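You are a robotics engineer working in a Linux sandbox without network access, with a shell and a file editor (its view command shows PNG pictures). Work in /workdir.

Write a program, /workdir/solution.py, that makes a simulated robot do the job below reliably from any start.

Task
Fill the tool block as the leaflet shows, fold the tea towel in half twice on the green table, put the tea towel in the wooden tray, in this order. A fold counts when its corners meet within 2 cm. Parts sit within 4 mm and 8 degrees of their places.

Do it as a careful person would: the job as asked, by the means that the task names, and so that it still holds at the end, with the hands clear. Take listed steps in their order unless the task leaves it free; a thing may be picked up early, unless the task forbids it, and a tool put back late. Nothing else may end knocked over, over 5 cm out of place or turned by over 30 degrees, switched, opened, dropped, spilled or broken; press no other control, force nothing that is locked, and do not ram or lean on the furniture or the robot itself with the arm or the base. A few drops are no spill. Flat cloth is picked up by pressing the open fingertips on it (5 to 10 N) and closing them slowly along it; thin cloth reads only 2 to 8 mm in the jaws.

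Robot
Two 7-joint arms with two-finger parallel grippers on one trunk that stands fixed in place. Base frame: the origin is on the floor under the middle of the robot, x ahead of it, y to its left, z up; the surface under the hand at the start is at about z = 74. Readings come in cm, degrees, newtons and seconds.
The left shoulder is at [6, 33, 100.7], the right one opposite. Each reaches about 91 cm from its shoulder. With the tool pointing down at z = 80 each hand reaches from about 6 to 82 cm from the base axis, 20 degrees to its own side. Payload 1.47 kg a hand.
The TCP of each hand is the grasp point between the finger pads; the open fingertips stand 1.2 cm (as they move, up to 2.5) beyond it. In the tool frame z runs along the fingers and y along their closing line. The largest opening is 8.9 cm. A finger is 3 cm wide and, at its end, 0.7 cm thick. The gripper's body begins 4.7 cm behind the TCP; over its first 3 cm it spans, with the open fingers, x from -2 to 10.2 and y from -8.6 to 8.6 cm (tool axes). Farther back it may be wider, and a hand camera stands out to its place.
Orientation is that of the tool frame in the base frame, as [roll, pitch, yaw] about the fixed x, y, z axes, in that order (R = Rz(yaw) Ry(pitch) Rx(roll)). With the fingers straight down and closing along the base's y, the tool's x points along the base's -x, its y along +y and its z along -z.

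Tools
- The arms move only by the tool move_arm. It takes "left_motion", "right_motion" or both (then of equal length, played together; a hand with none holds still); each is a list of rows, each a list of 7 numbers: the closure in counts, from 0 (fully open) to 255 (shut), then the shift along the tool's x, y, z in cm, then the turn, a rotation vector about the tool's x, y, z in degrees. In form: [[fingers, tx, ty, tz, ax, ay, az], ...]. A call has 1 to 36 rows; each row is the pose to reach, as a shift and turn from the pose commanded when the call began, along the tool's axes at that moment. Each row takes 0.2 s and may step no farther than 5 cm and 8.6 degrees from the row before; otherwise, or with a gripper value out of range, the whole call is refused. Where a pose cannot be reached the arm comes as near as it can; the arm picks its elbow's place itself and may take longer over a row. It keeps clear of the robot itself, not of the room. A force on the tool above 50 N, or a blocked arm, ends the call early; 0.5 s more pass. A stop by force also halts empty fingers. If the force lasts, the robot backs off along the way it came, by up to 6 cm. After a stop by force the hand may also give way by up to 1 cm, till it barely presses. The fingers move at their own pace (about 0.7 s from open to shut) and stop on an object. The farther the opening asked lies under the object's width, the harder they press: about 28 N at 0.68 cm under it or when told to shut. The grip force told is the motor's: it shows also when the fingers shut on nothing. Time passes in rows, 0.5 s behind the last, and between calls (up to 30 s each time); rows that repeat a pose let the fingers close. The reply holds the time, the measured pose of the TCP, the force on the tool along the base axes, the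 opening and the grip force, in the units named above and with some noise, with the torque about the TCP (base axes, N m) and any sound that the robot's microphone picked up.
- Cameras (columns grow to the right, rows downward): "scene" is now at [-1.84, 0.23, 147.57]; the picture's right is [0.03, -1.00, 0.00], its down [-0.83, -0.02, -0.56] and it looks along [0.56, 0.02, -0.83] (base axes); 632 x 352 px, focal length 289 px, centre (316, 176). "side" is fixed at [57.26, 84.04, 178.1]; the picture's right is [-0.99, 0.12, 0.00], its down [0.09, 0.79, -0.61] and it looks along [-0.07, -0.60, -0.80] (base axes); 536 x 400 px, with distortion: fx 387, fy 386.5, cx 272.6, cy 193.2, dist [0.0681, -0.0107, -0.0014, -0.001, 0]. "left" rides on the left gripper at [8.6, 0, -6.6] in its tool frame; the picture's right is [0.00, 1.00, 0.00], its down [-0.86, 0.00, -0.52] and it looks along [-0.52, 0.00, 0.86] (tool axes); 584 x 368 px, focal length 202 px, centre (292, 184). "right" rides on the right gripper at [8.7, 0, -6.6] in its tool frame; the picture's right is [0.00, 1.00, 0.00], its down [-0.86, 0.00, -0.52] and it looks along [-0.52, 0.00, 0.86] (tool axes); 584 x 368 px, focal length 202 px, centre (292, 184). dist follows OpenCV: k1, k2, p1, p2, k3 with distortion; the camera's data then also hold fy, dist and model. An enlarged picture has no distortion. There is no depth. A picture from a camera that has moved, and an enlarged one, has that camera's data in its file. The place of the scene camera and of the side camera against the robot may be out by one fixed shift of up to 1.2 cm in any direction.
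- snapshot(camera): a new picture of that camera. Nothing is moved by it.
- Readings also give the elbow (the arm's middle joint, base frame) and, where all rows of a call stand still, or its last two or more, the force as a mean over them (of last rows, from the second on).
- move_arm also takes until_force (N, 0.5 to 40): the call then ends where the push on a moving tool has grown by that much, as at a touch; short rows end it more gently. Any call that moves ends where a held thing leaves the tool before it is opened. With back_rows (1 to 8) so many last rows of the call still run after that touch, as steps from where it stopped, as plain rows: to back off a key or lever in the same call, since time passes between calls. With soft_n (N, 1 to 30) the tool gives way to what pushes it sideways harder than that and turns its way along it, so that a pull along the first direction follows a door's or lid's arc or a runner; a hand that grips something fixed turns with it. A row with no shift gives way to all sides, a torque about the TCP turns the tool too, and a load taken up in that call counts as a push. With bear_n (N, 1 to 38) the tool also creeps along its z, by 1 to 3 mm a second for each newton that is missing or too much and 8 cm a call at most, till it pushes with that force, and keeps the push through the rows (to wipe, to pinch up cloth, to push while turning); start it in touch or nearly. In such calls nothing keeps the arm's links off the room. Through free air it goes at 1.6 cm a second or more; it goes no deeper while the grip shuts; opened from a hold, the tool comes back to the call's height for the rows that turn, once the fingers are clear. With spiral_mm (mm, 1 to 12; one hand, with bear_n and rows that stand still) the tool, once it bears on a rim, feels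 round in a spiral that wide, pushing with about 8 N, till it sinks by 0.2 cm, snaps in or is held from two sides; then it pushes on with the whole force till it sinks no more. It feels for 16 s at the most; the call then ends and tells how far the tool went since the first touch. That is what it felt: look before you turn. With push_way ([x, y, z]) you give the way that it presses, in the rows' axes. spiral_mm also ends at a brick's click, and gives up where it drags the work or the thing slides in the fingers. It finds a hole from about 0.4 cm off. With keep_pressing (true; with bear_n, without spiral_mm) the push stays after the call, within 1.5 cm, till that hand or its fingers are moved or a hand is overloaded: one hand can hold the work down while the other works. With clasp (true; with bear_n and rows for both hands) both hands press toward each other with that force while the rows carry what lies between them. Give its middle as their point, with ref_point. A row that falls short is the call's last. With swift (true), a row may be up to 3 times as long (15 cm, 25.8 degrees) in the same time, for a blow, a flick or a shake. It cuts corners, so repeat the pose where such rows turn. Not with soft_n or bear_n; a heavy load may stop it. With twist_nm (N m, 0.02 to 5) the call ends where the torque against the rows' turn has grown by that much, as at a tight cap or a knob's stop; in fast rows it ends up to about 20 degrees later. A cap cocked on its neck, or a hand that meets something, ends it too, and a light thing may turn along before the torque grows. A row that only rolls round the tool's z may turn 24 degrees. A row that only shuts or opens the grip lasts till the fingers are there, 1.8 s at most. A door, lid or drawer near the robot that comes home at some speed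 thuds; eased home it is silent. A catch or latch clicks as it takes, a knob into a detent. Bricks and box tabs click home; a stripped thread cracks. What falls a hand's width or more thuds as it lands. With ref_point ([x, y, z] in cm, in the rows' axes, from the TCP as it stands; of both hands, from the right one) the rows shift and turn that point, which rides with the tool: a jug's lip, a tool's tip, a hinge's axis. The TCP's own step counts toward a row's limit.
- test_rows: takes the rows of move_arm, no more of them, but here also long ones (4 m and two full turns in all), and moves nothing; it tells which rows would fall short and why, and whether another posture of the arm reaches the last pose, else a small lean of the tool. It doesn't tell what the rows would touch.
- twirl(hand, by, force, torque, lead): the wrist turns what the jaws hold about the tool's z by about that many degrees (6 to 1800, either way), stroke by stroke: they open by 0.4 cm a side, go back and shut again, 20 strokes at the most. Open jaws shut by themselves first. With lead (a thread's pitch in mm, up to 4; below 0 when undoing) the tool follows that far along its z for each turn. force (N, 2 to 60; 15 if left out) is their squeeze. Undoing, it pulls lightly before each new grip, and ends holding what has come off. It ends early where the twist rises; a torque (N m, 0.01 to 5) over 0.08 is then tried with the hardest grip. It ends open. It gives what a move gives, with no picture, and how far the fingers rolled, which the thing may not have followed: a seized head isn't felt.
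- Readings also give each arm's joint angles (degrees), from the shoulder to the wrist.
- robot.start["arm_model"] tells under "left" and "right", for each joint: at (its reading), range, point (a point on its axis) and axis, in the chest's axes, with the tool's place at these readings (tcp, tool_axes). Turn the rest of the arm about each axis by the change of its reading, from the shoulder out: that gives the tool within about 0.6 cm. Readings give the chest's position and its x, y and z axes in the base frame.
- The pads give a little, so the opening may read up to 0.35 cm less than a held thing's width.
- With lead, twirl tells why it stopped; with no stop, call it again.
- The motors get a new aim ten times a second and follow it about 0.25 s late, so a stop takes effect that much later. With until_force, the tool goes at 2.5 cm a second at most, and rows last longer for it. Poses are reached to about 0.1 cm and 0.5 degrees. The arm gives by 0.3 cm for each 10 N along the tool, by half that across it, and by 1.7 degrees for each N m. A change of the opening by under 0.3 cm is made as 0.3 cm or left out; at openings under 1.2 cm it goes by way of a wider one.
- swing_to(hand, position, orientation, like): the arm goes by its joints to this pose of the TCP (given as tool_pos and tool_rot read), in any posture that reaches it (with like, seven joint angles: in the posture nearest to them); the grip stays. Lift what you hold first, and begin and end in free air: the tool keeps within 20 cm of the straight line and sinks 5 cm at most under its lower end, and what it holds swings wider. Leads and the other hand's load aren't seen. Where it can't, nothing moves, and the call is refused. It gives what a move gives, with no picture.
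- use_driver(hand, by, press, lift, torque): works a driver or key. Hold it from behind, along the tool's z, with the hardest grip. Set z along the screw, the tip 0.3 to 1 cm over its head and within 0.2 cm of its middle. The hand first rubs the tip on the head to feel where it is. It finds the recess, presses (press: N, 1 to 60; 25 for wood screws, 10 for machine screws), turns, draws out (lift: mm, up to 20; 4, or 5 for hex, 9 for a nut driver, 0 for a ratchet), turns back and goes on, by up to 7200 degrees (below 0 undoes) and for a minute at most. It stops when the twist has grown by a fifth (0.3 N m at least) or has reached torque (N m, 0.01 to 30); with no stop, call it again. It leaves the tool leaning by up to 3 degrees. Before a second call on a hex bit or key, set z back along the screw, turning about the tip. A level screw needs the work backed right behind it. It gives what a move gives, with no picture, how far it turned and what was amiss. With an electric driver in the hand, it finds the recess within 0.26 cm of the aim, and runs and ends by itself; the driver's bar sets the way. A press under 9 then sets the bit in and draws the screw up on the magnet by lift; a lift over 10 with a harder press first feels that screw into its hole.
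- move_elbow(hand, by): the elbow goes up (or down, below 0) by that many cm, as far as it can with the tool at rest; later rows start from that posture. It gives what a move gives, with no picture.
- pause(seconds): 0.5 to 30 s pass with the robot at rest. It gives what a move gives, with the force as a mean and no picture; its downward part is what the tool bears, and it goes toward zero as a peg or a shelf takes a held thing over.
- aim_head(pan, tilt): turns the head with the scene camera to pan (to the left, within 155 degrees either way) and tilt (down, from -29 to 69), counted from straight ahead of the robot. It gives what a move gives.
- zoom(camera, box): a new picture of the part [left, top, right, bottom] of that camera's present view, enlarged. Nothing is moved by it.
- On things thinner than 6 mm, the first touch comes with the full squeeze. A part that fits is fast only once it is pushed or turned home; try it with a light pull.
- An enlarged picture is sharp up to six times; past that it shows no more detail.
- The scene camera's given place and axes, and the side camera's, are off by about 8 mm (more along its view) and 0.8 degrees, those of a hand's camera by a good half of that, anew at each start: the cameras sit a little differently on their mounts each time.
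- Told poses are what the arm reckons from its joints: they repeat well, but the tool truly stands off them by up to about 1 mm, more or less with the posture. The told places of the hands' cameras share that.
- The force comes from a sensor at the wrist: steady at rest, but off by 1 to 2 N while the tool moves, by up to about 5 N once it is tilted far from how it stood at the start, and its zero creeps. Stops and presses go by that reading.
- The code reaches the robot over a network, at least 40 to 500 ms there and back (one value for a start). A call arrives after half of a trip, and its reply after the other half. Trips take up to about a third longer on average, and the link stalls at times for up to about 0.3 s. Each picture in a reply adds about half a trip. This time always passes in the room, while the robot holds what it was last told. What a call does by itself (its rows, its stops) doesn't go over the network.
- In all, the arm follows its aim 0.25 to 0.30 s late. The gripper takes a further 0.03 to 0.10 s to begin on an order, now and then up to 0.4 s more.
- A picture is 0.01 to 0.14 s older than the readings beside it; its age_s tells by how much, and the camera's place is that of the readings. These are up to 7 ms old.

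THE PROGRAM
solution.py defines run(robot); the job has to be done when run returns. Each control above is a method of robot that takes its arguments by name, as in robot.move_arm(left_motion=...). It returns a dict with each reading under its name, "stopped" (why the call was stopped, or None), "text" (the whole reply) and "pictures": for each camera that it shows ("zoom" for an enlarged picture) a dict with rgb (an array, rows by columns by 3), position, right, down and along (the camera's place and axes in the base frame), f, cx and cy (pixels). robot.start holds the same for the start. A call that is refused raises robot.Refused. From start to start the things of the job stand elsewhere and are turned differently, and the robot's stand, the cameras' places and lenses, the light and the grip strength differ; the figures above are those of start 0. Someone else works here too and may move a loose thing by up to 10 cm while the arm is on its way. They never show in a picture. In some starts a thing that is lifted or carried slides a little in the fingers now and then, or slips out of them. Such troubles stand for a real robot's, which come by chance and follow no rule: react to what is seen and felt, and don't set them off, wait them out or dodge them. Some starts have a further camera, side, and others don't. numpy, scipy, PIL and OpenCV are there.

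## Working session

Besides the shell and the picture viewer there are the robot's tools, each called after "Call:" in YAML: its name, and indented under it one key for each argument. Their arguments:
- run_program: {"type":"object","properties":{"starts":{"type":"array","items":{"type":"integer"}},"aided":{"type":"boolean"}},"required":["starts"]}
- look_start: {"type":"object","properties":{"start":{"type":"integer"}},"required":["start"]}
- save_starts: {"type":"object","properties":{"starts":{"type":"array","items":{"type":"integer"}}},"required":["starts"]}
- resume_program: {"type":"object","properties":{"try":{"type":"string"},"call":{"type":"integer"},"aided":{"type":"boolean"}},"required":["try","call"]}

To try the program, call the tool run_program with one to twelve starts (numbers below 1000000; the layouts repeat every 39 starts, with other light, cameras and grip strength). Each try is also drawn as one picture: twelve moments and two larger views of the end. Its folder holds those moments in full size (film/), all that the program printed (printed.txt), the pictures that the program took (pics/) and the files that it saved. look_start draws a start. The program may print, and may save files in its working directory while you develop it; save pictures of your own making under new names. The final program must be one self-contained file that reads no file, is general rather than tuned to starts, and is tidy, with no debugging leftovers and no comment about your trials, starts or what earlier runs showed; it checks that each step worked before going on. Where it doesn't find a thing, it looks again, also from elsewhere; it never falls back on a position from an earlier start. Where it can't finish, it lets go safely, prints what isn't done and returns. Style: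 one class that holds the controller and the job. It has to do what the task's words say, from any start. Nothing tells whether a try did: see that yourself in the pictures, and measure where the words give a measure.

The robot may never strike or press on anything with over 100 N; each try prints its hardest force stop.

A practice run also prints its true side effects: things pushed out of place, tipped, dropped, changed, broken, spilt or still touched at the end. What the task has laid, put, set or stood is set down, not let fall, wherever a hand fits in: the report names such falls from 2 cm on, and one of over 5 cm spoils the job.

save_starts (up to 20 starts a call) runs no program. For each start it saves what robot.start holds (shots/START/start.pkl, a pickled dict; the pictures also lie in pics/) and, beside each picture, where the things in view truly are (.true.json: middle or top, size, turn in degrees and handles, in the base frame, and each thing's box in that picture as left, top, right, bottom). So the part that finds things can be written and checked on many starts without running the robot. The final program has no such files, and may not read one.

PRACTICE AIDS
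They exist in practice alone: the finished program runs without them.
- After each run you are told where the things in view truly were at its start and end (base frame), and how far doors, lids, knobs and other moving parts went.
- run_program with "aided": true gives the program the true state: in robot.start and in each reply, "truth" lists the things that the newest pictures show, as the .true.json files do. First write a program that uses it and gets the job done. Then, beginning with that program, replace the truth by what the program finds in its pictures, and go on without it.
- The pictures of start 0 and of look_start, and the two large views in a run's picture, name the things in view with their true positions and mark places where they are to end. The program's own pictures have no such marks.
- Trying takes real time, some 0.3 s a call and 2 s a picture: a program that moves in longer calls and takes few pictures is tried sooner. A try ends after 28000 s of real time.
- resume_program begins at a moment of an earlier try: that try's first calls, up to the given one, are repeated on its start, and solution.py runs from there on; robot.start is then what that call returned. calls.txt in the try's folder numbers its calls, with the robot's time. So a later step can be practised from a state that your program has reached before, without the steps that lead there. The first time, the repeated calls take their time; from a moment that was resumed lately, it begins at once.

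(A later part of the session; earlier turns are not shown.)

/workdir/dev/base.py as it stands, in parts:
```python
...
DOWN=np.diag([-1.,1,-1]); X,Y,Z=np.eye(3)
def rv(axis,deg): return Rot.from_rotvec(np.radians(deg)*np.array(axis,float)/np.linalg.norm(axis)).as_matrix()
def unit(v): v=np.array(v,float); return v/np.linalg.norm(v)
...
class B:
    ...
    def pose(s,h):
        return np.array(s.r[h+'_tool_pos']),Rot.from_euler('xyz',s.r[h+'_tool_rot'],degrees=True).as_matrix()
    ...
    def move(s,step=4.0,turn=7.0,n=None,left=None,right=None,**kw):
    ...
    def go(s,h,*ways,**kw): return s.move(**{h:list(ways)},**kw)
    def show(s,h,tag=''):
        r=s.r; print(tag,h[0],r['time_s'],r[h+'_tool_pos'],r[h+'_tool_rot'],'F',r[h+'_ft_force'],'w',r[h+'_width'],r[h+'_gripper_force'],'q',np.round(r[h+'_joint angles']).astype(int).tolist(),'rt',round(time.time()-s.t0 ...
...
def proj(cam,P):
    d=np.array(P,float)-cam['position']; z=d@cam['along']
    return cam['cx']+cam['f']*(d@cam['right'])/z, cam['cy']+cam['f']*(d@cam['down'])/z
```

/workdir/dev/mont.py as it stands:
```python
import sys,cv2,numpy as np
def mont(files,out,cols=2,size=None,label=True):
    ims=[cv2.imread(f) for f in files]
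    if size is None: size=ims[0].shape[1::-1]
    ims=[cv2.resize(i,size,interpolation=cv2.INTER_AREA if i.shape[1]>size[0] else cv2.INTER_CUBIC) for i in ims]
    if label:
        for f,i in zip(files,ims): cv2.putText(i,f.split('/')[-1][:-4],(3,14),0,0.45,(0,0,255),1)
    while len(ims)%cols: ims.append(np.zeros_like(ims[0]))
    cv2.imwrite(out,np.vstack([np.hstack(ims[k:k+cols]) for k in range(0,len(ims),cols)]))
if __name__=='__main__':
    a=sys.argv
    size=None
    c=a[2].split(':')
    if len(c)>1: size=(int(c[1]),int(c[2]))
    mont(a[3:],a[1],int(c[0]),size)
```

```bash
cd /workdir; R=$(ls -d runs/* | tail -1); cat $R/printed.txt | cut -c1-400;  python3 dev/mont.py view/a.png 3:500:340 $(ls $R/pics/*.png | tail -n +5)
```

```text
[[ 28.8 -25.6  74.1]
 [ 56.9 -24.7  74.1]
 [ 56.2  15.5  74.1]
 [ 28.1  14.7  74.1]]
 l 4.0 [29.57, 12.68, 77.17] [179.9, 0.0, -89.8] F [0.0, 0.0, 0.3] w 5.02 0.0 q [25, -5, 16, 161, 3, 23, -51] rt 3
 r 4.0 [30.27, -23.65, 77.13] [-179.9, 0.1, 90.0] F [-0.1, -0.3, 0.1] w 5.02 0.0 q [50, -16, -36, 170, -23, 25, -53] rt 3
 l 6.0 [29.79, 12.63, 76.33] [-179.4, 0.0, -89.7] F [0.6, 1.6, 6.8] w 5.08 1.7 q [25, -2, 16, 161, 1, 20, -49] rt 6
 r 6.0 [30.54, -23.6, 76.34] [179.5, -0.1, 89.8] F [0.6, -1.2, 6.2] w 5.08 1.0 q [51, -13, -37, 170, -22, 21, -54] rt 6
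time_s: 6.0
left_tool_pos: [29.79, 12.63, 76.33]
left_tool_rot: [-179.4, 0.0, -89.7]
left_ft_force: [0.6, 1.6, 6.8]
left_mean force: [0.35, 0.88, 4.06]
left_ft_torque: [0.08, -0.25, 0.03]
left_width: 5.08
left_gripper_force: 1.7
left_joint angles: [24.8, -2.3, 16.3, 161.4, 0.9, 20.4, -49.4]
left_elbow: [8.89, 30.07, 130.19]
right_tool_pos: [30.54, -23.6, 76.34]
right_tool_rot: [179.5, -0.1, 89.8]
right_ft_force: [0.6, -1.2, 6.2]
right_mean force: [0.36, -0.64, 3.52]
right_ft_torque: [-0.07, -0.19, -0.03]
right_width: 5.08
right_gripper_force: 1.0
right_joint angles: [51.2, -13.1, -36.9, 170.5, -22.4, 21.0, -53.7]
right_elbow: [6.89, -37.01, 130.2]
left joints allow a turn about the tool's z of: [120.0, -220.0]
right joints allow a turn about the tool's z of: [250.0, -150.0]
chest position: [0.0, -0.01, 100.7]
chest axes: [[1.0, 0.0, 0.0001], [0.0, 1.0, 0.0], [-0.0001, 0.0, 1.0]]
head pan, tilt: [1.6, 56.0]
 l 17.0 [29.74, 12.59, 76.61] [-179.5, -0.1, -89.8] F [0.9, 0.3, 7.0] w 0.26 8.8 q [25, -3, 16, 161, 2, 21, -50] rt 36
 r 17.0 [30.45, -23.54, 76.63] [179.9, 0.0, 90.1] F [-0.6, 1.1, 4.4] w 0.26 10.9 q [51, -14, -36, 170, -22, 22, -54] rt 36
pinched {'name': 'tea towel', 'centre': [41.0, -4.6, 74.1], 'corners': [[29.8, 14.7, 74.3], [30.5, -25.4, 74.3], [54.9, -24.7, 74.1], [54.0, 15.6, 74.1]], 'top_z': 75.7, 'own_corners': [[30.5, -25.4, 74.3], [54.9, -24.7, 74.1], [54.0, 15.6, 74.1], [29.7, 14.4, 74.1]], 'lies_open': 0.96}
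 l 20.1 [31.51, 12.79, 83.73] [179.6, 0.2, -90.3] F [-0.2, -0.6, -0.3] w 0.26 8.9 q [25, -15, 14, 156, 6, 39, -56] rt 47
 r 20.1 [32.14, -23.64, 83.85] [180.0, 0.0, 90.0] F [0.1, 0.4, -0.3] w 0.26 10.8 q [48, -30, -32, 164, -22, 44, -54] rt 47
lifted {'name': 'tea towel', 'centre': [40.9, -4.5, 76.2], 'corners': [[31.6, 14.8, 81.4], [32.1, -25.5, 81.5], [54.1, -24.7, 74.1], [53.3, 15.6, 74.1]], 'top_z': 82.9, 'own_corners': [[32.1, -25.5, 81.5], [54.1, -24.7, 74.1], [53.3, 15.6, 74.1], [31.5, 14.5, 81.2]], 'lies_open': 0.86}
mid {'name': 'tea towel', 'centre': [44.4, -4.6, 77.7], 'corners': [[39.6, 15.8, 75.2], [40.2, -24.4, 75.0], [54.1, -24.7, 74.1], [53.2, 15.6, 74.1]], 'top_z': 86.9, 'own_corners': [[42.2, -25.6, 85.5], [54.1, -24.7, 74.1], [53.2, 15.6, 74.1], [41.5, 14.5, 85.1]], 'lies_open': 0.53}
over {'name': 'tea towel', 'centre': [49.7, -4.6, 74.5], 'corners': [[42.7, 15.4, 74.1], [43.5, -24.4, 74.1], [55.1, -25.7, 75.5], [54.5, 14.8, 75.2]], 'top_z': 76.9, 'own_corners': [[55.1, -25.7, 75.5], [54.2, -24.7, 74.1], [53.1, 15.5, 74.1], [54.4, 14.5, 75.1]], 'lies_open': 0.47}
done {'name': 'tea towel', 'centre': [50.0, -4.6, 74.3], 'corners': [[42.6, 15.4, 74.2], [43.5, -24.4, 74.1], [59.0, -25.4, 74.5], [58.5, 14.3, 75.4]], 'top_z': 75.9, 'own_corners': [[59.0, -25.4, 74.5], [54.2, -24.7, 74.1], [53.0, 15.5, 74.1], [58.5, 14.3, 75.4]], 'lies_open': 0.58}
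 l 32.0 [54.54, 12.67, 89.58] [179.6, 0.2, -90.2] F [0.0, -0.1, -0.3] w 3.0 0.0 q [16, 15, 7, 110, -2, 56, -66] rt 85
 r 32.0 [55.14, -23.77, 89.82] [-180.0, -0.1, 90.0] F [0.2, -0.1, 0.1] w 3.0 0.0 q [52, 14, -43, 116, 12, 54, -88] rt 85
```

View /workdir/view/a.png

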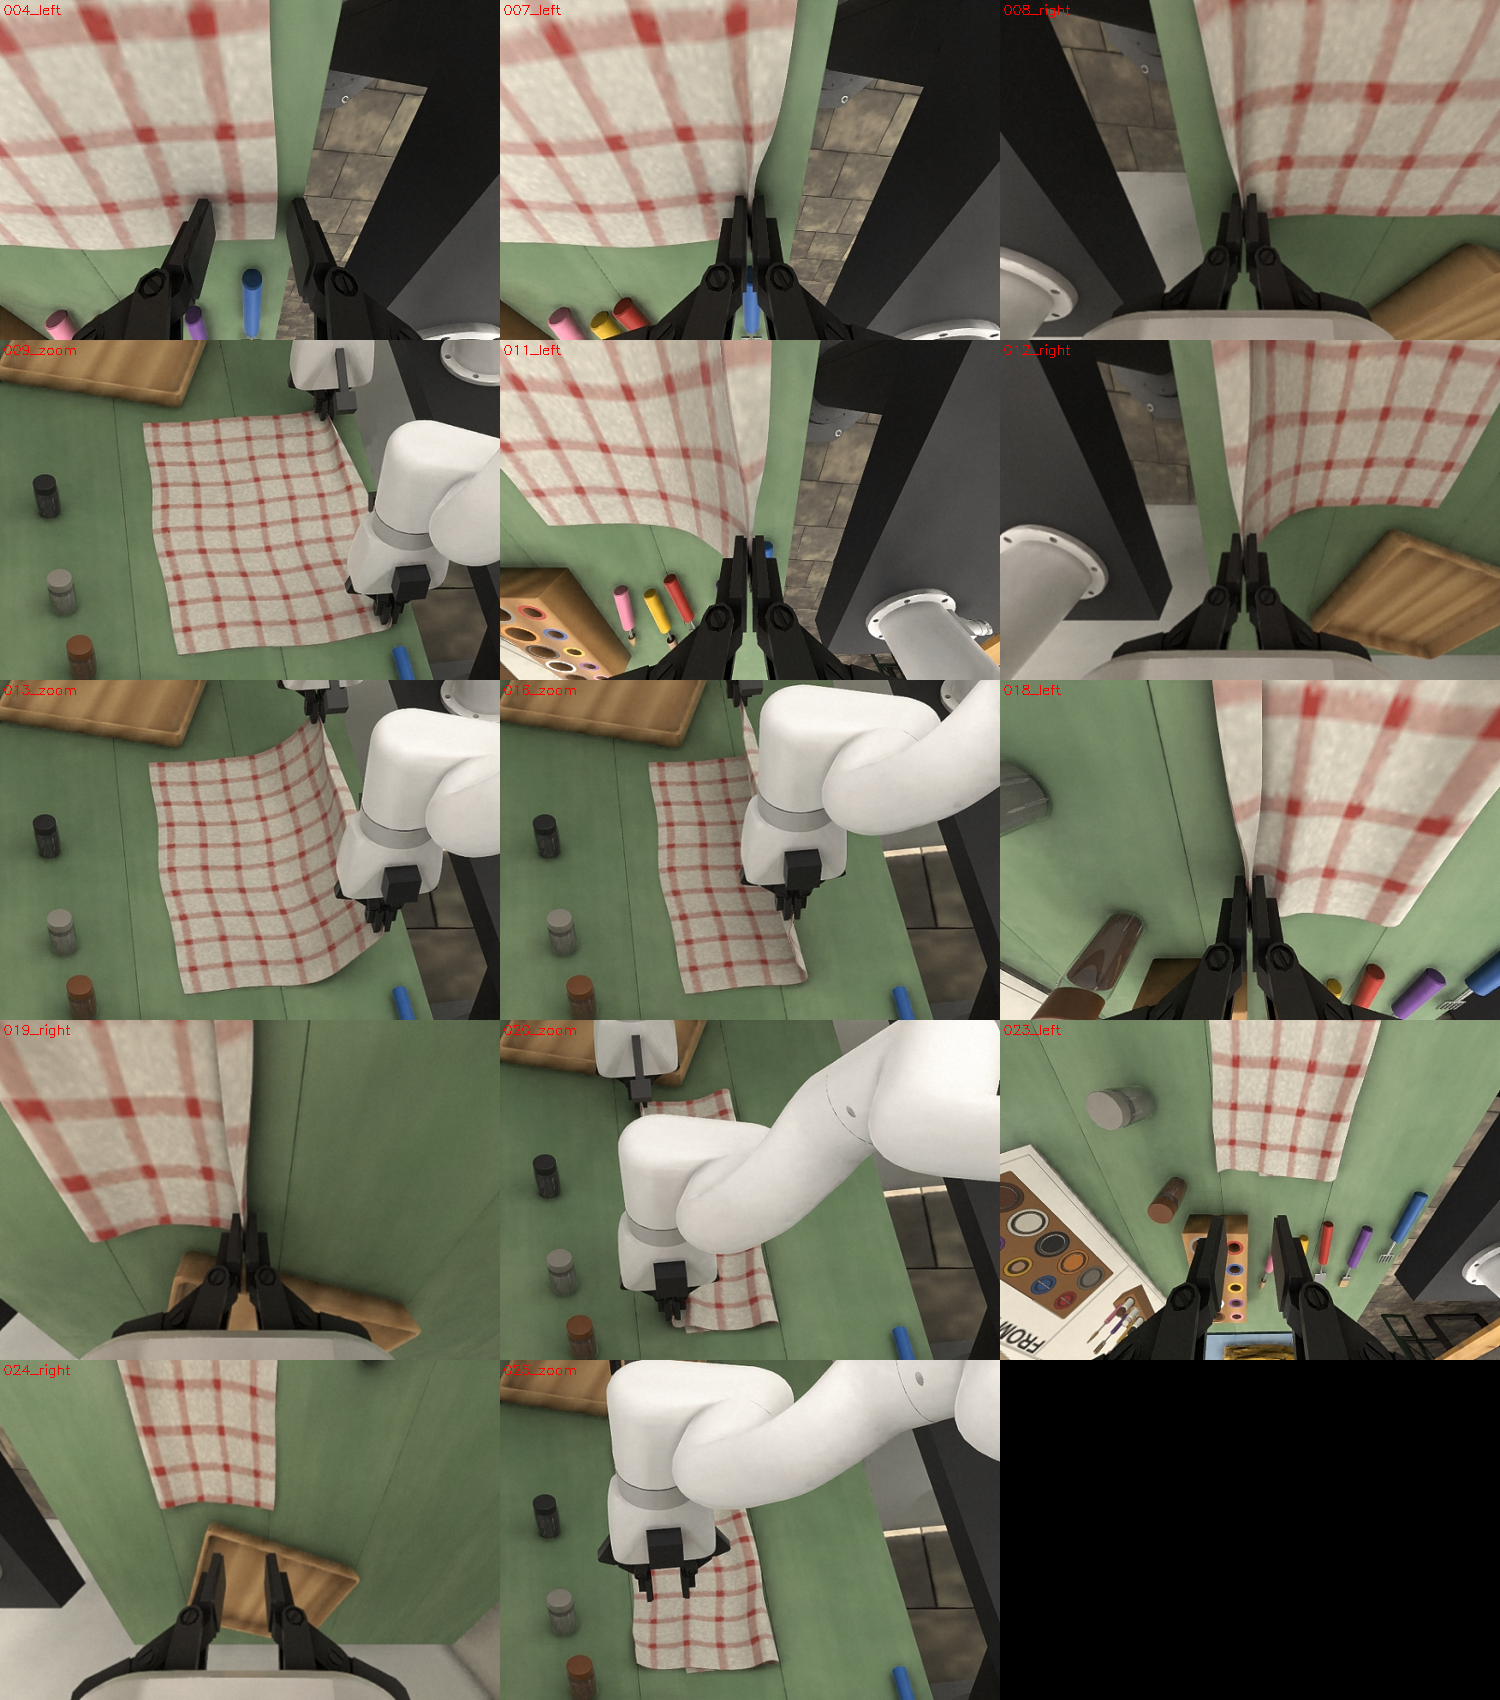

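```bash
cd /workdir; cat dev/base.py > solution.py; cat >> solution.py <<'E'
import pickle
CAM=np.array([8.6,0,-6.6]); ALONG=unit([-0.517,0,0.856])
def run(robot):
    b=B(robot); log=[]
    T={t['name']:t for t in robot.start['truth']}
    def rec(tag,h,r):
        pic=list(r['pictures'].values())[0]
        log.append(dict(tag=tag,h=h,pic=pic,pose=b.pose(h) if h else None,w=b.r[(h or 'left')+'_width'],truth=r.get('truth')))
    def view(h,target,R,d,tag,zoom=True,g=0):
        p=np.array(target)-R@(CAM+ALONG*d)+R@np.array([-0.856,0,-0.517])*-d*0.2
        b.go(h,(p,R,g),(p,R,g),(p,R,g)); b.show(h,tag)
        rec(tag,h,robot.snapshot(camera=h))
        if zoom: rec(tag+'z',h,robot.zoom(camera=h,box=[146,46,438,230]))
    b.move(left=[([32,50,105],DOWN)],right=[([32,-50,105],DOWN)])
    robot.aim_head(pan=0,tilt=52)
    rec('scene',None,robot.snapshot(camera='scene'))
    c=np.array(T['tool block']['centre'])+[0,0,2]
    view('left',c,DOWN,26,'b0')
    view('left',c,rv(Y,15)@DOWN,26,'b1')
    view('left',c,rv(Z,45)@DOWN,30,'b2')
    view('left',c,rv(Z,90)@rv(Y,25)@DOWN,34,'b3')
    view('left',c,rv(Z,90)@rv(Y,-10)@DOWN,36,'b4')
    c=np.array(T['little spade']['centre'])
    view('left',c,rv(Y,25)@DOWN,26,'t0')
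    c=np.array(T['bark vial']['centre'])
    view('left',c,rv(Y,-15)@DOWN,20,'v0')
    c=np.array(T['tea towel']['centre'])
    for g in (0,128,200):
        view('left',c+[-3,0,0],DOWN,22,'f%d'%g,False,g)
        rec('fz%d'%g,'left',robot.zoom(camera='left',box=[146,170,438,354]))
    pickle.dump(log,open('log.pkl','wb'))
E
```

```text
(no output)
```

Call:
run_program:
  starts: [0,1]
  aided: true

```text
start 0: the program ran to its end; ended at 37 s after 33 calls; force stops 0; side effects: none; picture: runs/007_start0/film.png
truly, at the start (base frame, cm): tool block middle [59.5, 33.7, 76.0], turned 89.0 degrees; little spade middle [41.1, 30.8, 74.7], turned -174.0 degrees; little rake middle [29.5, 25.2, 74.7], turned -180.0 degrees; little tamper middle [45.3, 33.1, 74.7], turned -180.0 degrees; little brush middle [35.3, 31.6, 74.7], turned 179.0 degrees; little dibber middle [50.7, 32.6, 74.7], turned 167.0 degrees; gravel vial middle [66.4, 6.8, 77.0], turned 146.0 degrees; sand vial middle [83.0, -2.7, 77.0], turned 166.0 degrees; charcoal vial middle [67.6, -9.2, 77.0], turned -148.0 degrees; chalk vial middle [84.6, 5.7, 77.0], turned 20.0 degrees; bark vial middle [64.5, 16.8, 77.0], turned -86.0 degrees; tea towel middle [42.8, -4.6, 74.1], its own corners [[28.8, -25.6, 74.1], [56.9, -24.7, 74.1], [56.2, 15.5, 74.1], [28.1, 14.7, 74.1]], 100% lying open; green table top [66.5, 0.0, 74.0], turned 90.0 degrees; wooden tray top [58.4, -40.9, 74.5], turned 70.0 degrees; wooden tray middle [58.4, -40.9, 75.4], turned -110.0 degrees
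truly, at the end (base frame, cm): tool block middle [59.5, 33.7, 76.0], turned 89.0 degrees; little spade middle [41.1, 30.8, 74.7], turned -174.0 degrees; little rake middle [29.5, 25.2, 74.7], turned -180.0 degrees; little tamper middle [45.3, 33.1, 74.7], turned -180.0 degrees; little brush middle [35.3, 31.6, 74.7], turned 179.0 degrees; little dibber middle [50.7, 32.6, 74.7], turned 167.0 degrees; gravel vial middle [66.4, 6.8, 77.0], turned 146.0 degrees; sand vial middle [83.0, -2.7, 77.0], turned 166.0 degrees; charcoal vial middle [67.6, -9.2, 77.0], turned -148.0 degrees; chalk vial middle [84.6, 5.7, 77.0], turned 20.0 degrees; bark vial middle [64.5, 16.8, 77.0], turned -86.0 degrees; tea towel middle [42.8, -4.6, 74.1], its own corners [[28.8, -25.6, 74.1], [56.9, -24.7, 74.1], [56.2, 15.5, 74.1], [28.1, 14.7, 74.1]], 100% lying open; green table top [66.5, 0.0, 74.0], turned 90.0 degrees; wooden tray top [58.4, -40.9, 74.5], turned 70.0 degrees; wooden tray middle [58.4, -40.9, 75.4], turned -110.0 degrees
stopped stopped in row 8 (right hand): the arm was blocked; the commanded pose is now the measured one
b0 l 6.6 [50.25, 33.41, 90.99] [-180.0, -0.2, 179.9] F [0.1, -0.2, 0.1] w 8.88 0.0 q [78, -5, -78, 128, -6, 54, -176] rt 6
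b1 l 9.4 [53.96, 33.41, 92.98] [179.7, -14.8, 179.8] F [0.4, 0.3, 0.2] w 8.88 0.0 q [127, -29, -116, 101, -24, 82, -163] rt 11
b2 l 12.8 [50.99, 24.92, 93.97] [179.8, 0.2, -135.3] F [0.0, 0.0, 0.0] w 8.88 0.0 q [115, 2, -106, 122, 2, 58, -127] rt 16
b3 l 16.4 [59.52, 27.97, 101.48] [-179.9, -24.8, -90.3] F [0.0, -0.3, -0.1] w 8.88 0.1 q [124, -22, -119, 98, 6, 71, -90] rt 20
b4 l 19.5 [59.42, 13.83, 95.34] [180.0, 10.2, -90.2] F [-0.2, -0.1, 0.1] w 8.88 0.0 q [164, -33, -127, 87, -35, 80, -48] rt 25
t0 l 24.4 [38.16, 30.57, 90.44] [179.8, -25.1, 180.0] F [0.1, 0.0, 0.0] w 8.88 0.0 q [94, -36, -81, 128, -26, 86, -150] rt 31
v0 l 27.7 [57.25, 16.5, 83.8] [179.7, 14.9, 179.8] F [-0.4, 0.0, 0.0] w 8.88 0.2 q [139, -33, -116, 121, -56, 41, -122] rt 36
f0 l 31.5 [33.07, -4.79, 83.91] [179.6, -0.1, 179.9] F [0.1, 0.0, -0.1] w 8.88 0.1 q [165, -32, -106, 125, -40, 53, -97] rt 40
f128 l 34.1 [33.08, -4.77, 83.9] [179.6, -0.1, 179.9] F [0.0, 0.1, -0.1] w 4.49 0.1 q [165, -32, -106, 125, -40, 53, -97] rt 44
f200 l 36.5 [33.08, -4.77, 83.9] [179.6, -0.1, 179.9] F [0.0, 0.1, -0.1] w 1.88 0.1 q [165, -32, -106, 125, -40, 53, -97] rt 47

start 1: the program ran to its end; ended at 38 s after 33 calls; force stops 0; side effects: none; picture: runs/007_start1/film.png
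truly, at the start (base frame, cm): tool block middle [61.5, 37.5, 76.0], turned -90.0 degrees; little spade middle [40.7, 29.3, 74.7], turned 171.0 degrees; little rake middle [31.8, 28.1, 74.7], turned 173.0 degrees; little tamper middle [45.3, 33.1, 74.7], turned -180.0 degrees; little brush middle [36.1, 31.4, 74.7], turned -180.0 degrees; little dibber middle [50.0, 26.7, 74.7], turned 167.0 degrees; gravel vial middle [78.3, -8.0, 77.0], turned -59.0 degrees; sand vial middle [63.2, -1.7, 77.0], turned -170.0 degrees; charcoal vial middle [73.3, -16.1, 77.0], turned 92.0 degrees; chalk vial middle [69.7, 6.3, 77.0], turned 8.0 degrees; bark vial middle [69.9, -1.0, 77.0], turned 100.0 degrees; tea towel middle [43.7, -1.8, 74.1], its own corners [[27.3, -21.0, 74.1], [55.3, -23.5, 74.1], [59.4, 16.6, 74.1], [31.4, 19.1, 74.1]], 100% lying open; green table top [66.5, 0.0, 74.0], turned 90.0 degrees; wooden tray top [46.1, -38.9, 74.5], turned 99.0 degrees; wooden tray middle [46.1, -38.9, 75.4], turned -81.0 degrees; tool block leaflet middle [78.3, 31.2, 87.3], turned -90.0 degrees
truly, at the end (base frame, cm): tool block middle [61.5, 37.5, 76.0], turned -90.0 degrees; little spade middle [40.7, 29.3, 74.7], turned 171.0 degrees; little rake middle [31.8, 28.1, 74.7], turned 173.0 degrees; little tamper middle [45.3, 33.1, 74.7], turned -180.0 degrees; little brush middle [36.1, 31.4, 74.7], turned -180.0 degrees; little dibber middle [50.0, 26.7, 74.7], turned 167.0 degrees; gravel vial middle [78.3, -8.0, 77.0], turned -59.0 degrees; sand vial middle [63.2, -1.7, 77.0], turned -170.0 degrees; charcoal vial middle [73.3, -16.1, 77.0], turned 92.0 degrees; chalk vial middle [69.7, 6.3, 77.0], turned 8.0 degrees; bark vial middle [69.9, -1.0, 77.0], turned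 100.0 degrees; tea towel middle [43.7, -1.8, 74.1], its own corners [[27.3, -21.0, 74.1], [55.3, -23.5, 74.1], [59.4, 16.6, 74.1], [31.4, 19.1, 74.1]], 100% lying open; green table top [66.5, 0.0, 74.0], turned 90.0 degrees; wooden tray top [46.1, -38.9, 74.5], turned 99.0 degrees; wooden tray middle [46.1, -38.9, 75.4], turned -81.0 degrees
b0 l 7.3 [52.23, 37.47, 90.97] [180.0, 0.0, -179.9] F [-0.2, -0.3, -0.2] w 8.89 0.1 q [96, -54, -84, 119, -55, 78, -146] rt 6
b1 l 10.0 [55.85, 37.52, 92.98] [-179.7, -14.8, -179.9] F [-0.2, -0.2, -0.1] w 8.89 0.1 q [119, -53, -96, 92, -46, 97, -153] rt 10
b2 l 13.4 [52.94, 28.97, 94.0] [-179.8, 0.1, -135.2] F [0.2, 0.1, 0.2] w 8.89 0.0 q [105, -40, -86, 117, -42, 72, -99] rt 14
b3 l 16.9 [61.51, 32.12, 101.48] [180.0, -24.8, -90.0] F [-0.5, 1.1, 0.7] w 8.89 0.0 q [115, -46, -98, 90, -21, 77, -75] rt 19
b4 l 20.1 [61.49, 18.03, 95.44] [-179.8, 10.0, -89.8] F [0.0, -0.4, -0.1] w 8.89 0.2 q [154, -39, -116, 86, -43, 84, -48] rt 23
t0 l 24.9 [37.81, 29.26, 90.41] [-179.9, -24.8, -179.9] F [0.2, 0.1, -0.5] w 8.89 0.1 q [100, -55, -79, 127, -38, 94, -135] rt 28
v0 l 28.8 [62.76, -1.01, 83.86] [179.8, 14.8, 179.9] F [-0.3, 0.1, 0.7] w 8.89 0.0 q [169, -59, -115, 86, -70, 65, -112] rt 33
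f0 l 32.5 [34.19, -1.81, 84.09] [-179.9, 0.2, -179.8] F [-0.1, 0.0, 0.1] w 8.89 0.0 q [152, -48, -94, 128, -56, 63, -90] rt 37
f128 l 35.1 [34.21, -1.81, 84.09] [-179.9, 0.1, -179.8] F [-0.2, 0.0, 0.1] w 4.45 0.1 q [153, -48, -94, 127, -56, 63, -90] rt 41
f200 l 37.4 [34.21, -1.81, 84.09] [-179.9, 0.1, -179.8] F [-0.3, -0.1, 0.2] w 1.94 0.0 q [153, -48, -94, 127, -56, 63, -90] rt 44
```

```bash
cd /workdir; ls runs; R=$(ls -d runs/* | tail -1); cat $R/printed.txt | cut -c1-400;  python3 dev/mont.py view/a.png 3:500:315 $(ls $R/pics/*scene.png | tail -1) $(ls $R/pics/*zoom.png)
```

```text
003_start0
004_start0
005_start0
006_start0
007_start0
007_start1
b0 l 7.3 [52.23, 37.47, 90.97] [180.0, 0.0, -179.9] F [-0.2, -0.3, -0.2] w 8.89 0.1 q [96, -54, -84, 119, -55, 78, -146] rt 6
b1 l 10.0 [55.85, 37.52, 92.98] [-179.7, -14.8, -179.9] F [-0.2, -0.2, -0.1] w 8.89 0.1 q [119, -53, -96, 92, -46, 97, -153] rt 10
b2 l 13.4 [52.94, 28.97, 94.0] [-179.8, 0.1, -135.2] F [0.2, 0.1, 0.2] w 8.89 0.0 q [105, -40, -86, 117, -42, 72, -99] rt 14
b3 l 16.9 [61.51, 32.12, 101.48] [180.0, -24.8, -90.0] F [-0.5, 1.1, 0.7] w 8.89 0.0 q [115, -46, -98, 90, -21, 77, -75] rt 19
b4 l 20.1 [61.49, 18.03, 95.44] [-179.8, 10.0, -89.8] F [0.0, -0.4, -0.1] w 8.89 0.2 q [154, -39, -116, 86, -43, 84, -48] rt 23
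t0 l 24.9 [37.81, 29.26, 90.41] [-179.9, -24.8, -179.9] F [0.2, 0.1, -0.5] w 8.89 0.1 q [100, -55, -79, 127, -38, 94, -135] rt 28
v0 l 28.8 [62.76, -1.01, 83.86] [179.8, 14.8, 179.9] F [-0.3, 0.1, 0.7] w 8.89 0.0 q [169, -59, -115, 86, -70, 65, -112] rt 33
f0 l 32.5 [34.19, -1.81, 84.09] [-179.9, 0.2, -179.8] F [-0.1, 0.0, 0.1] w 8.89 0.0 q [152, -48, -94, 128, -56, 63, -90] rt 37
f128 l 35.1 [34.21, -1.81, 84.09] [-179.9, 0.1, -179.8] F [-0.2, 0.0, 0.1] w 4.45 0.1 q [153, -48, -94, 127, -56, 63, -90] rt 41
f200 l 37.4 [34.21, -1.81, 84.09] [-179.9, 0.1, -179.8] F [-0.3, -0.1, 0.2] w 1.94 0.0 q [153, -48, -94, 127, -56, 63, -90] rt 44
```

View /workdir/view/a.png

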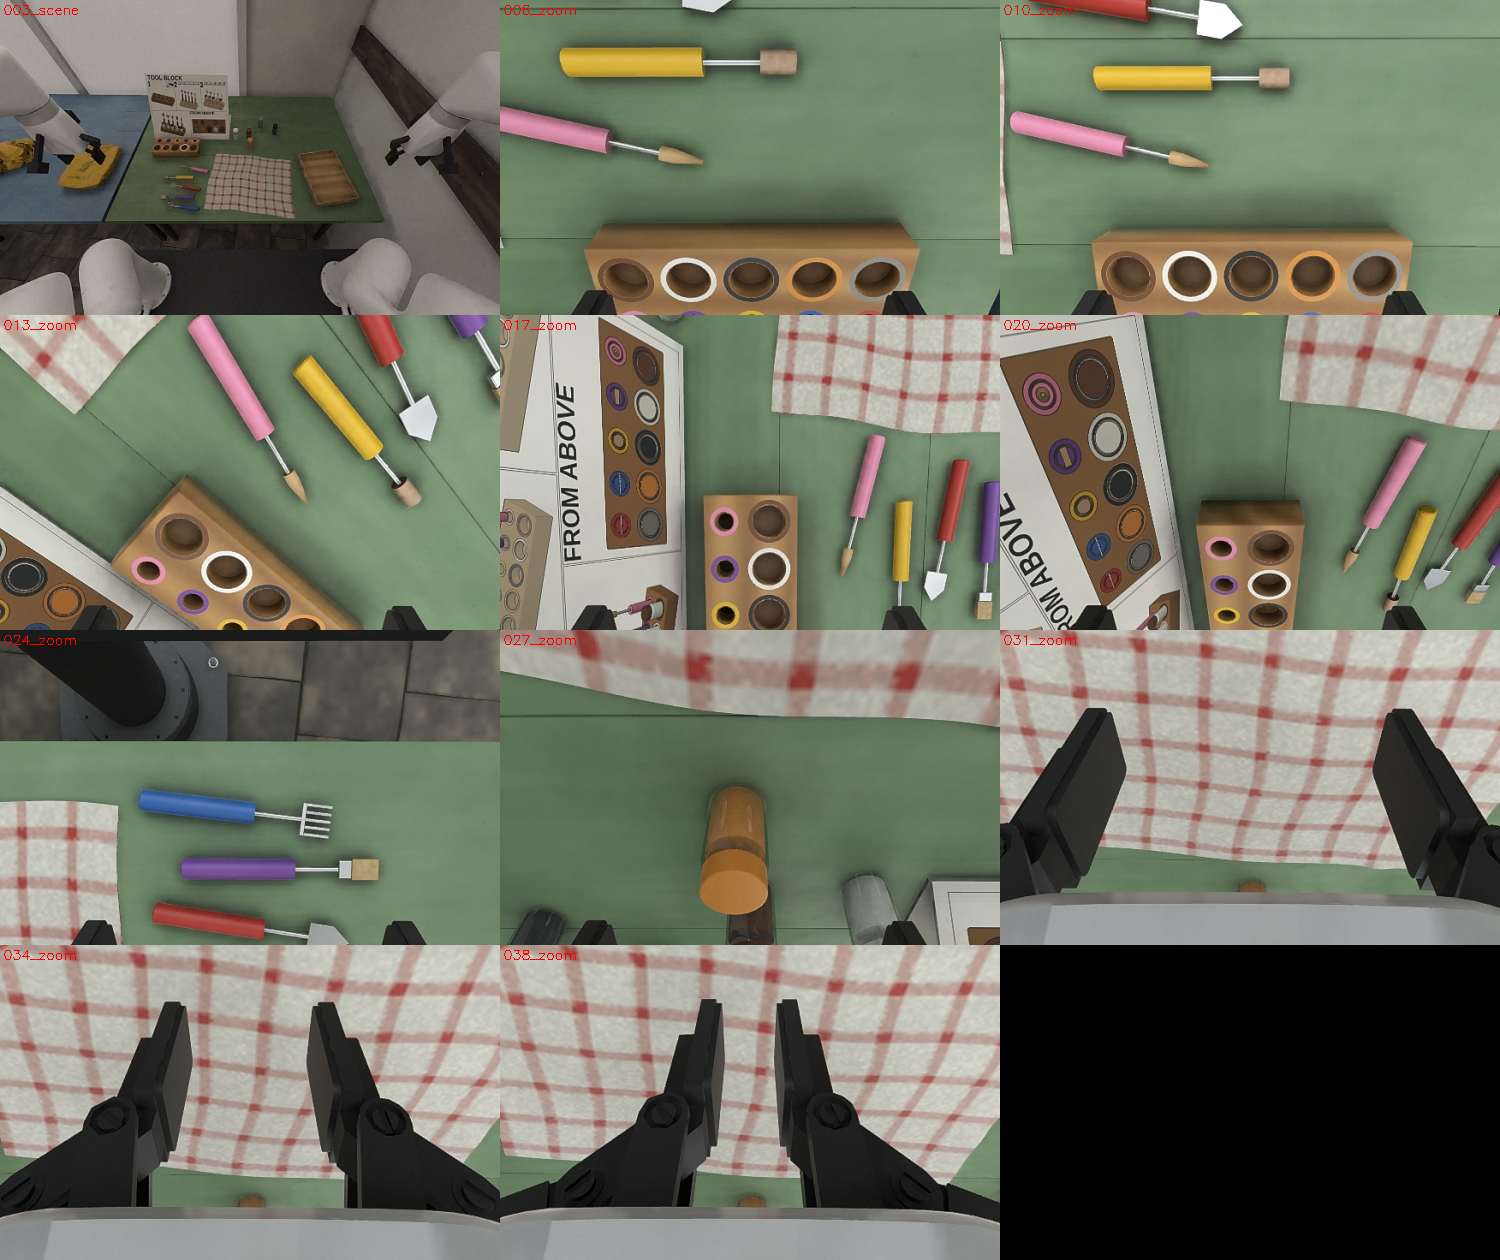

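```bash
cd /workdir; ls runs/007_start0/film; python3 - <<'E'
import cv2
im=cv2.imread('runs/007_start0/film.png'); print(im.shape)
cv2.imwrite('view/a.png',cv2.resize(im,None,fx=0.7,fy=0.7,interpolation=cv2.INTER_AREA))
E
```

```text
00_0s.png
01_4s.png
02_4s.png
03_9s.png
04_16s.png
05_16s.png
06_24s.png
07_24s.png
08_32s.png
09_37s.png
10_37s.png
11_37s.png
(1000, 1280, 3)
```

View /workdir/view/a.png

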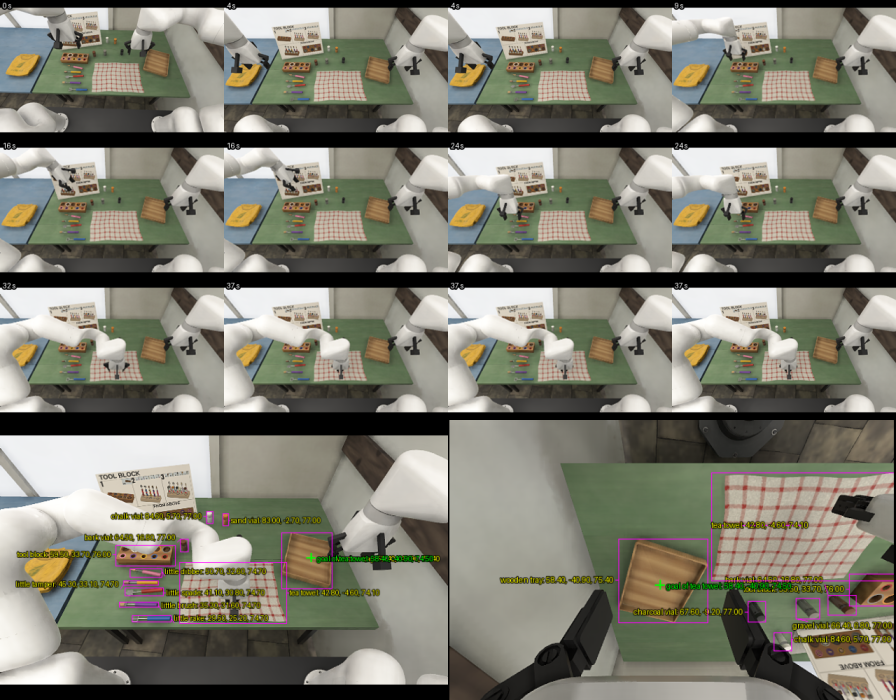

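```bash
cd /workdir; cat > dev/kin.py <<'E'
import numpy as np,pickle
from base import *
class Arm:
    def __init__(s,start,h):
        m=start['arm_model'][h]; s.at=np.radians(m['at']); s.lim=np.radians(m['range'])
        s.pt=np.array(m['point'])+start['chest position']; s.ax=np.array([unit(a) for a in m['axis']])
        s.tcp=np.array(m['tcp'])+start['chest position']; s.R0=np.array(m['tool_axes']).T
        s.K=np.array([np.cross(np.eye(3),a) for a in s.ax]); s.K2=s.K@s.K
    def fk(s,q):
        d=q-s.at; Rs=np.eye(3)+np.sin(d)[:,None,None]*s.K+(1-np.cos(d))[:,None,None]*s.K2
        R=np.eye(3); t=np.zeros(3); P=np.empty((7,3)); A=np.empty((7,3))
        for i in range(7):
            P[i]=R@s.pt[i]+t; A[i]=R@s.ax[i]
            R=R@Rs[i]; t=P[i]-R@s.pt[i]
        p=R@s.tcp+t
        return p,R@s.R0,P,A
    def jac(s,q,L=30):
        p,R,P,A=s.fk(q); return p,R,P,np.vstack([np.cross(A,p-P).T/L,A.T])
    def ik(s,q,p,R,pref=None,it=60,L=30):
        q=q.copy()
        for k in range(it):
            a,B_,P,J=s.jac(q,L)
            e=np.r_[(p-a)/L,Rot.from_matrix(R@B_.T).as_rotvec()]
            Ji=J.T@np.linalg.inv(J@J.T+1e-4*np.eye(6))
            dq=Ji@e
            if pref is not None and k<it-8: dq+=(np.eye(7)-Ji@J)@pref(q)
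            m=abs(dq).max(); q=np.clip(q+dq*min(1,0.3/(m+1e-9)),s.lim[:,0],s.lim[:,1])
            if m<1e-4: break
        return q,np.linalg.norm(e)
E
cat > dev/t1.py <<'E'
import sys; sys.path.insert(0,'dev')
from kin import *
import re
s=pickle.load(open('shots/1/start.pkl','rb')); A=Arm(s,'left')
L=[l for l in open('runs/007_start1/printed.txt')]
D=[]
for l in L:
    g=re.findall(r'\[[^\]]*\]',l); D.append((np.array(eval(g[0])),Rot.from_euler('xyz',eval(g[1]),degrees=True).as_matrix(),np.radians(eval(g[3]))))
for a,b in zip(D,D[1:8]):
    q=a[2]; d=Rot.from_matrix(a[1].T@b[1]).as_rotvec()
    for t in np.linspace(0,1,20): q,e=A.ik(q,a[0]+(b[0]-a[0])*t,a[1]@Rot.from_rotvec(d*t).as_matrix())
    print(np.round(np.degrees(q)),np.round(np.degrees(b[2])),np.round(A.fk(b[2])[0]-b[0],1),np.round(A.fk(b[2])[2][3]),np.round(A.fk(q)[2][3]))
# wall: start poses of the right arm
T=pickle.load(open('dev/truth.pkl','rb'))
for i in range(39):
    s=pickle.load(open(f'shots/{i}/start.pkl','rb'))
    print(i,T[i]['green table_top']['top'][:2],s['right_elbow'],s['right_tool_pos'],np.round(s['right_joint angles']).astype(int),s['left_tool_pos'],np.round(s['left_joint angles']).astype(int)) if i<14 else 0
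E
python3 dev/t1.py; python3 dev/mont.py view/a.png 2 shots/7/pics/000_side.png shots/7/pics/000_right.png shots/26/pics/000_side.png shots/26/pics/000_right.png
```

```text
[ 119.  -54.  -96.   93.  -47.   97. -153.] [ 119.  -53.  -96.   92.  -46.   97. -153.] [ 0.1 -0.1  0.4] [ 22.  51. 118.] [ 22.  51. 118.]
[ 105.  -39.  -86.  117.  -42.   72. -100.] [105. -40. -86. 117. -42.  72. -99.] [-0.1  0.1 -0.4] [ 16.  50. 123.] [ 16.  49. 124.]
[115. -46. -98.  90. -21.  77. -75.] [115. -46. -98.  90. -21.  77. -75.] [-0.  -0.5 -0.5] [ 20.  50. 121.] [ 20.  50. 121.]
[ 154.  -38. -117.   86.  -43.   83.  -49.] [ 154.  -39. -116.   86.  -43.   84.  -48.] [-0.4 -0.5 -0. ] [ 26.  38. 122.] [ 26.  38. 122.]
[ 100.  -56.  -79.  127.  -38.   95. -134.] [ 100.  -55.  -79.  127.  -38.   94. -135.] [ 0.4 -0.2 -0. ] [ 15.  55. 118.] [ 15.  55. 118.]
[ 169.  -59. -115.   87.  -70.   65. -112.] [ 169.  -59. -115.   86.  -70.   65. -112.] [ 0.6  0.6 -0.1] [ 33.  33. 114.] [ 33.  33. 114.]
[153. -47. -94. 128. -55.  63. -90.] [152. -48. -94. 128. -56.  63. -90.] [-0.   0.4 -0.4] [ 28.  39. 120.] [ 28.  38. 120.]
0 [66.5, 0.0] [9.1, -40.88, 129.2] [43.49, -15.61, 102.43] [  83  -21  -50  120  -17   74 -141] [40.33, 22.68, 109.64] [  36  -24  -15  118   -6   85 -157]
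1 [66.5, 0.0] [7.68, -32.6, 130.37] [44.83, -11.57, 105.3] [  37   -7   -8  110   -1   77 -150] [41.16, 21.23, 103.28] [  83  -37  -50  125  -28   82 -136]
2 [71.5, -10.0] [19.89, -46.18, 123.5] [59.47, -30.32, 100.7] [ -59   38   84   94  -38   83 -152] [37.8, 10.17, 107.3] [  51  -17  -13  117   -4   80 -141]
3 [66.5, -5.0] [4.58, -36.01, 130.3] [38.07, -9.44, 106.93] [  48  -16  -10  116   -3   79 -141] [42.07, 19.26, 108.22] [  58  -21  -30  116  -10   83 -149]
4 [61.5, -5.0] [9.39, -39.09, 129.61] [44.07, -14.28, 102.46] [  83  -18  -51  118  -14   74 -142] [45.82, 20.27, 107.48] [  65  -16  -41  112  -11   81 -153]
5 [66.5, -5.0] [8.38, -43.69, 128.39] [42.57, -18.12, 104.07] [  82  -27  -49  121  -20   79 -140] [39.86, 23.52, 106.17] [  36  -26  -16  125   -7   80 -157]
6 [61.5, -10.0] [4.6, -39.79, 129.59] [37.15, -12.39, 107.79] [  61  -22  -22  119   -8   82 -138] [40.93, 21.57, 105.93] [  37  -23  -16  123   -6   79 -156]
7 [61.5, 5.0] [14.99, -25.78, 128.21] [46.19, 3.17, 100.41] [  35   13    8   95   -2   72 -137] [40.01, 44.5, 109.21] [-59 -28  31 118  14  86 148]
8 [61.5, 0.0] [8.39, -31.6, 130.3] [45.18, -10.05, 103.79] [  30   -5    0  111    0   74 -150] [37.7, 26.84, 109.55] [  82  -50  -43  121  -32   99 -133]
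9 [66.5, 0.0] [8.0, -32.01, 130.42] [44.89, -11.33, 100.51] [  31   -6   -2  117    0   69 -151] [40.15, 23.02, 106.56] [  83  -41  -47  122  -29   89 -135]
10 [66.5, -10.0] [12.11, -49.99, 124.31] [44.26, -23.01, 106.48] [  96  -42  -57  115  -34   91 -134] [55.92, 23.95, 99.01] [ 120  -35  -92  103  -36   78 -144]
11 [66.5, 0.0] [4.58, -39.3, 129.8] [37.18, -12.01, 108.9] [  60  -21  -21  117   -8   84 -139] [49.54, 31.88, 100.56] [  76  -22  -66  118  -21   72 -161]
12 [66.5, -10.0] [9.3, -40.01, 129.39] [43.76, -15.02, 102.06] [  83  -19  -51  120  -16   73 -141] [42.46, 18.26, 102.7] [  39  -17  -15  124   -4   73 -154]
13 [66.5, 0.0] [9.29, -39.3, 129.6] [44.02, -14.32, 104.01] [  83  -18  -50  116  -14   76 -142] [39.05, 24.84, 108.86] [  35  -28  -16  122   -7   85 -158]
```

View /workdir/view/a.png

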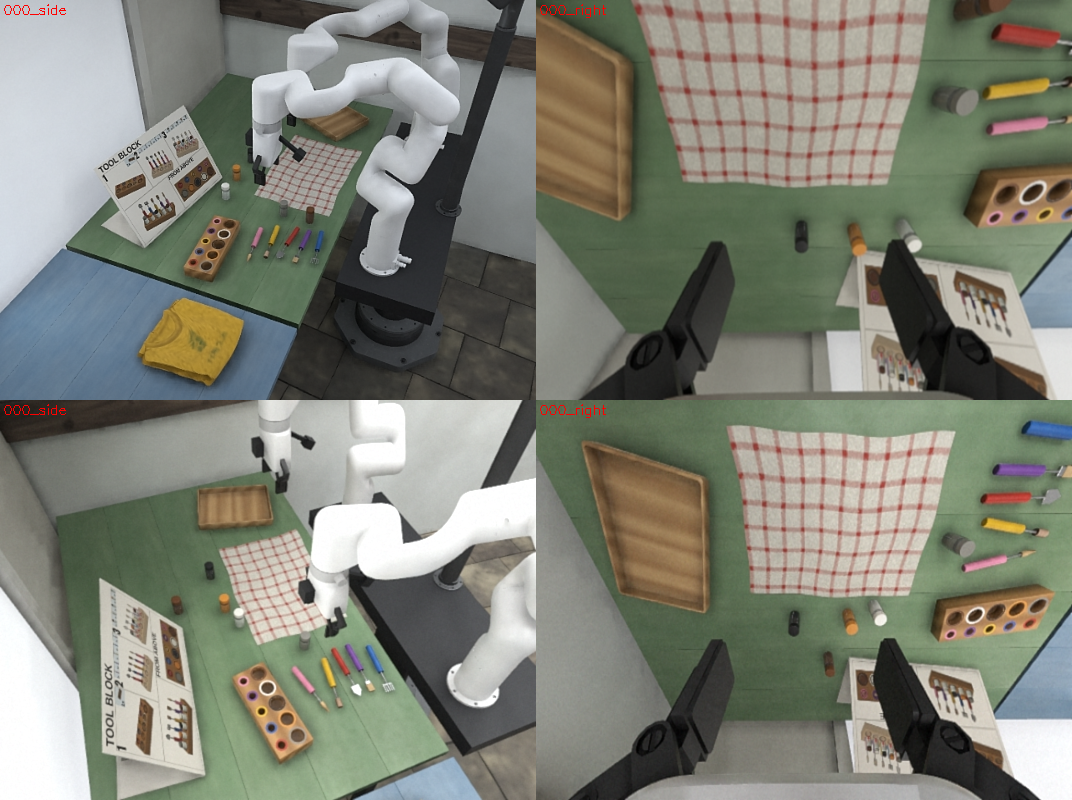

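```bash
cd /workdir; cat > dev/v2.py <<'E'
import pickle,sys; sys.path.insert(0,'dev')
from base import *
def ortho(pic,c,yaw,z,hx,hy,S):
    U,V=np.meshgrid(np.arange(-hx,hx,1/S),np.arange(-hy,hy,1/S))
    R=rv(Z,yaw); P=np.array([c[0],c[1],z])+U[...,None]*R[:,0]-V[...,None]*R[:,1]
    u,v=proj(pic,P)
    im=cv2.remap(pic['rgb'][...,::-1].copy(),u.astype('f4'),v.astype('f4'),cv2.INTER_CUBIC)
    o=im.copy()
    for k in range(-int(hx),int(hx)+1): cv2.line(o,(int((k+hx)*S),0),(int((k+hx)*S),999),(0,0,255) if k==0 else (255,255,0),1); cv2.putText(im,str(k),(int((k+hx)*S),12),0,0.4,(0,0,255))
    for k in range(-int(hy),int(hy)+1): cv2.line(o,(0,int((k+hy)*S)),(9999,int((k+hy)*S)),(0,0,255) if k==0 else (255,255,0),1)
    return cv2.addWeighted(im,.75,o,.25,0)
if __name__=='__main__':
    log={l['tag']:l for l in pickle.load(open('runs/007_start1/log.pkl','rb'))}
    a=ortho(log['b1']['pic'],[61.5,37.5],-90,78,13,6,45)
    b=ortho(log['t0z']['pic'],[36.1,31.4],90,74.75,13,7,45)
    cv2.imwrite('view/a.png',np.vstack([a,b]))
E
python3 dev/v2.py
```

```text
(no output)
```

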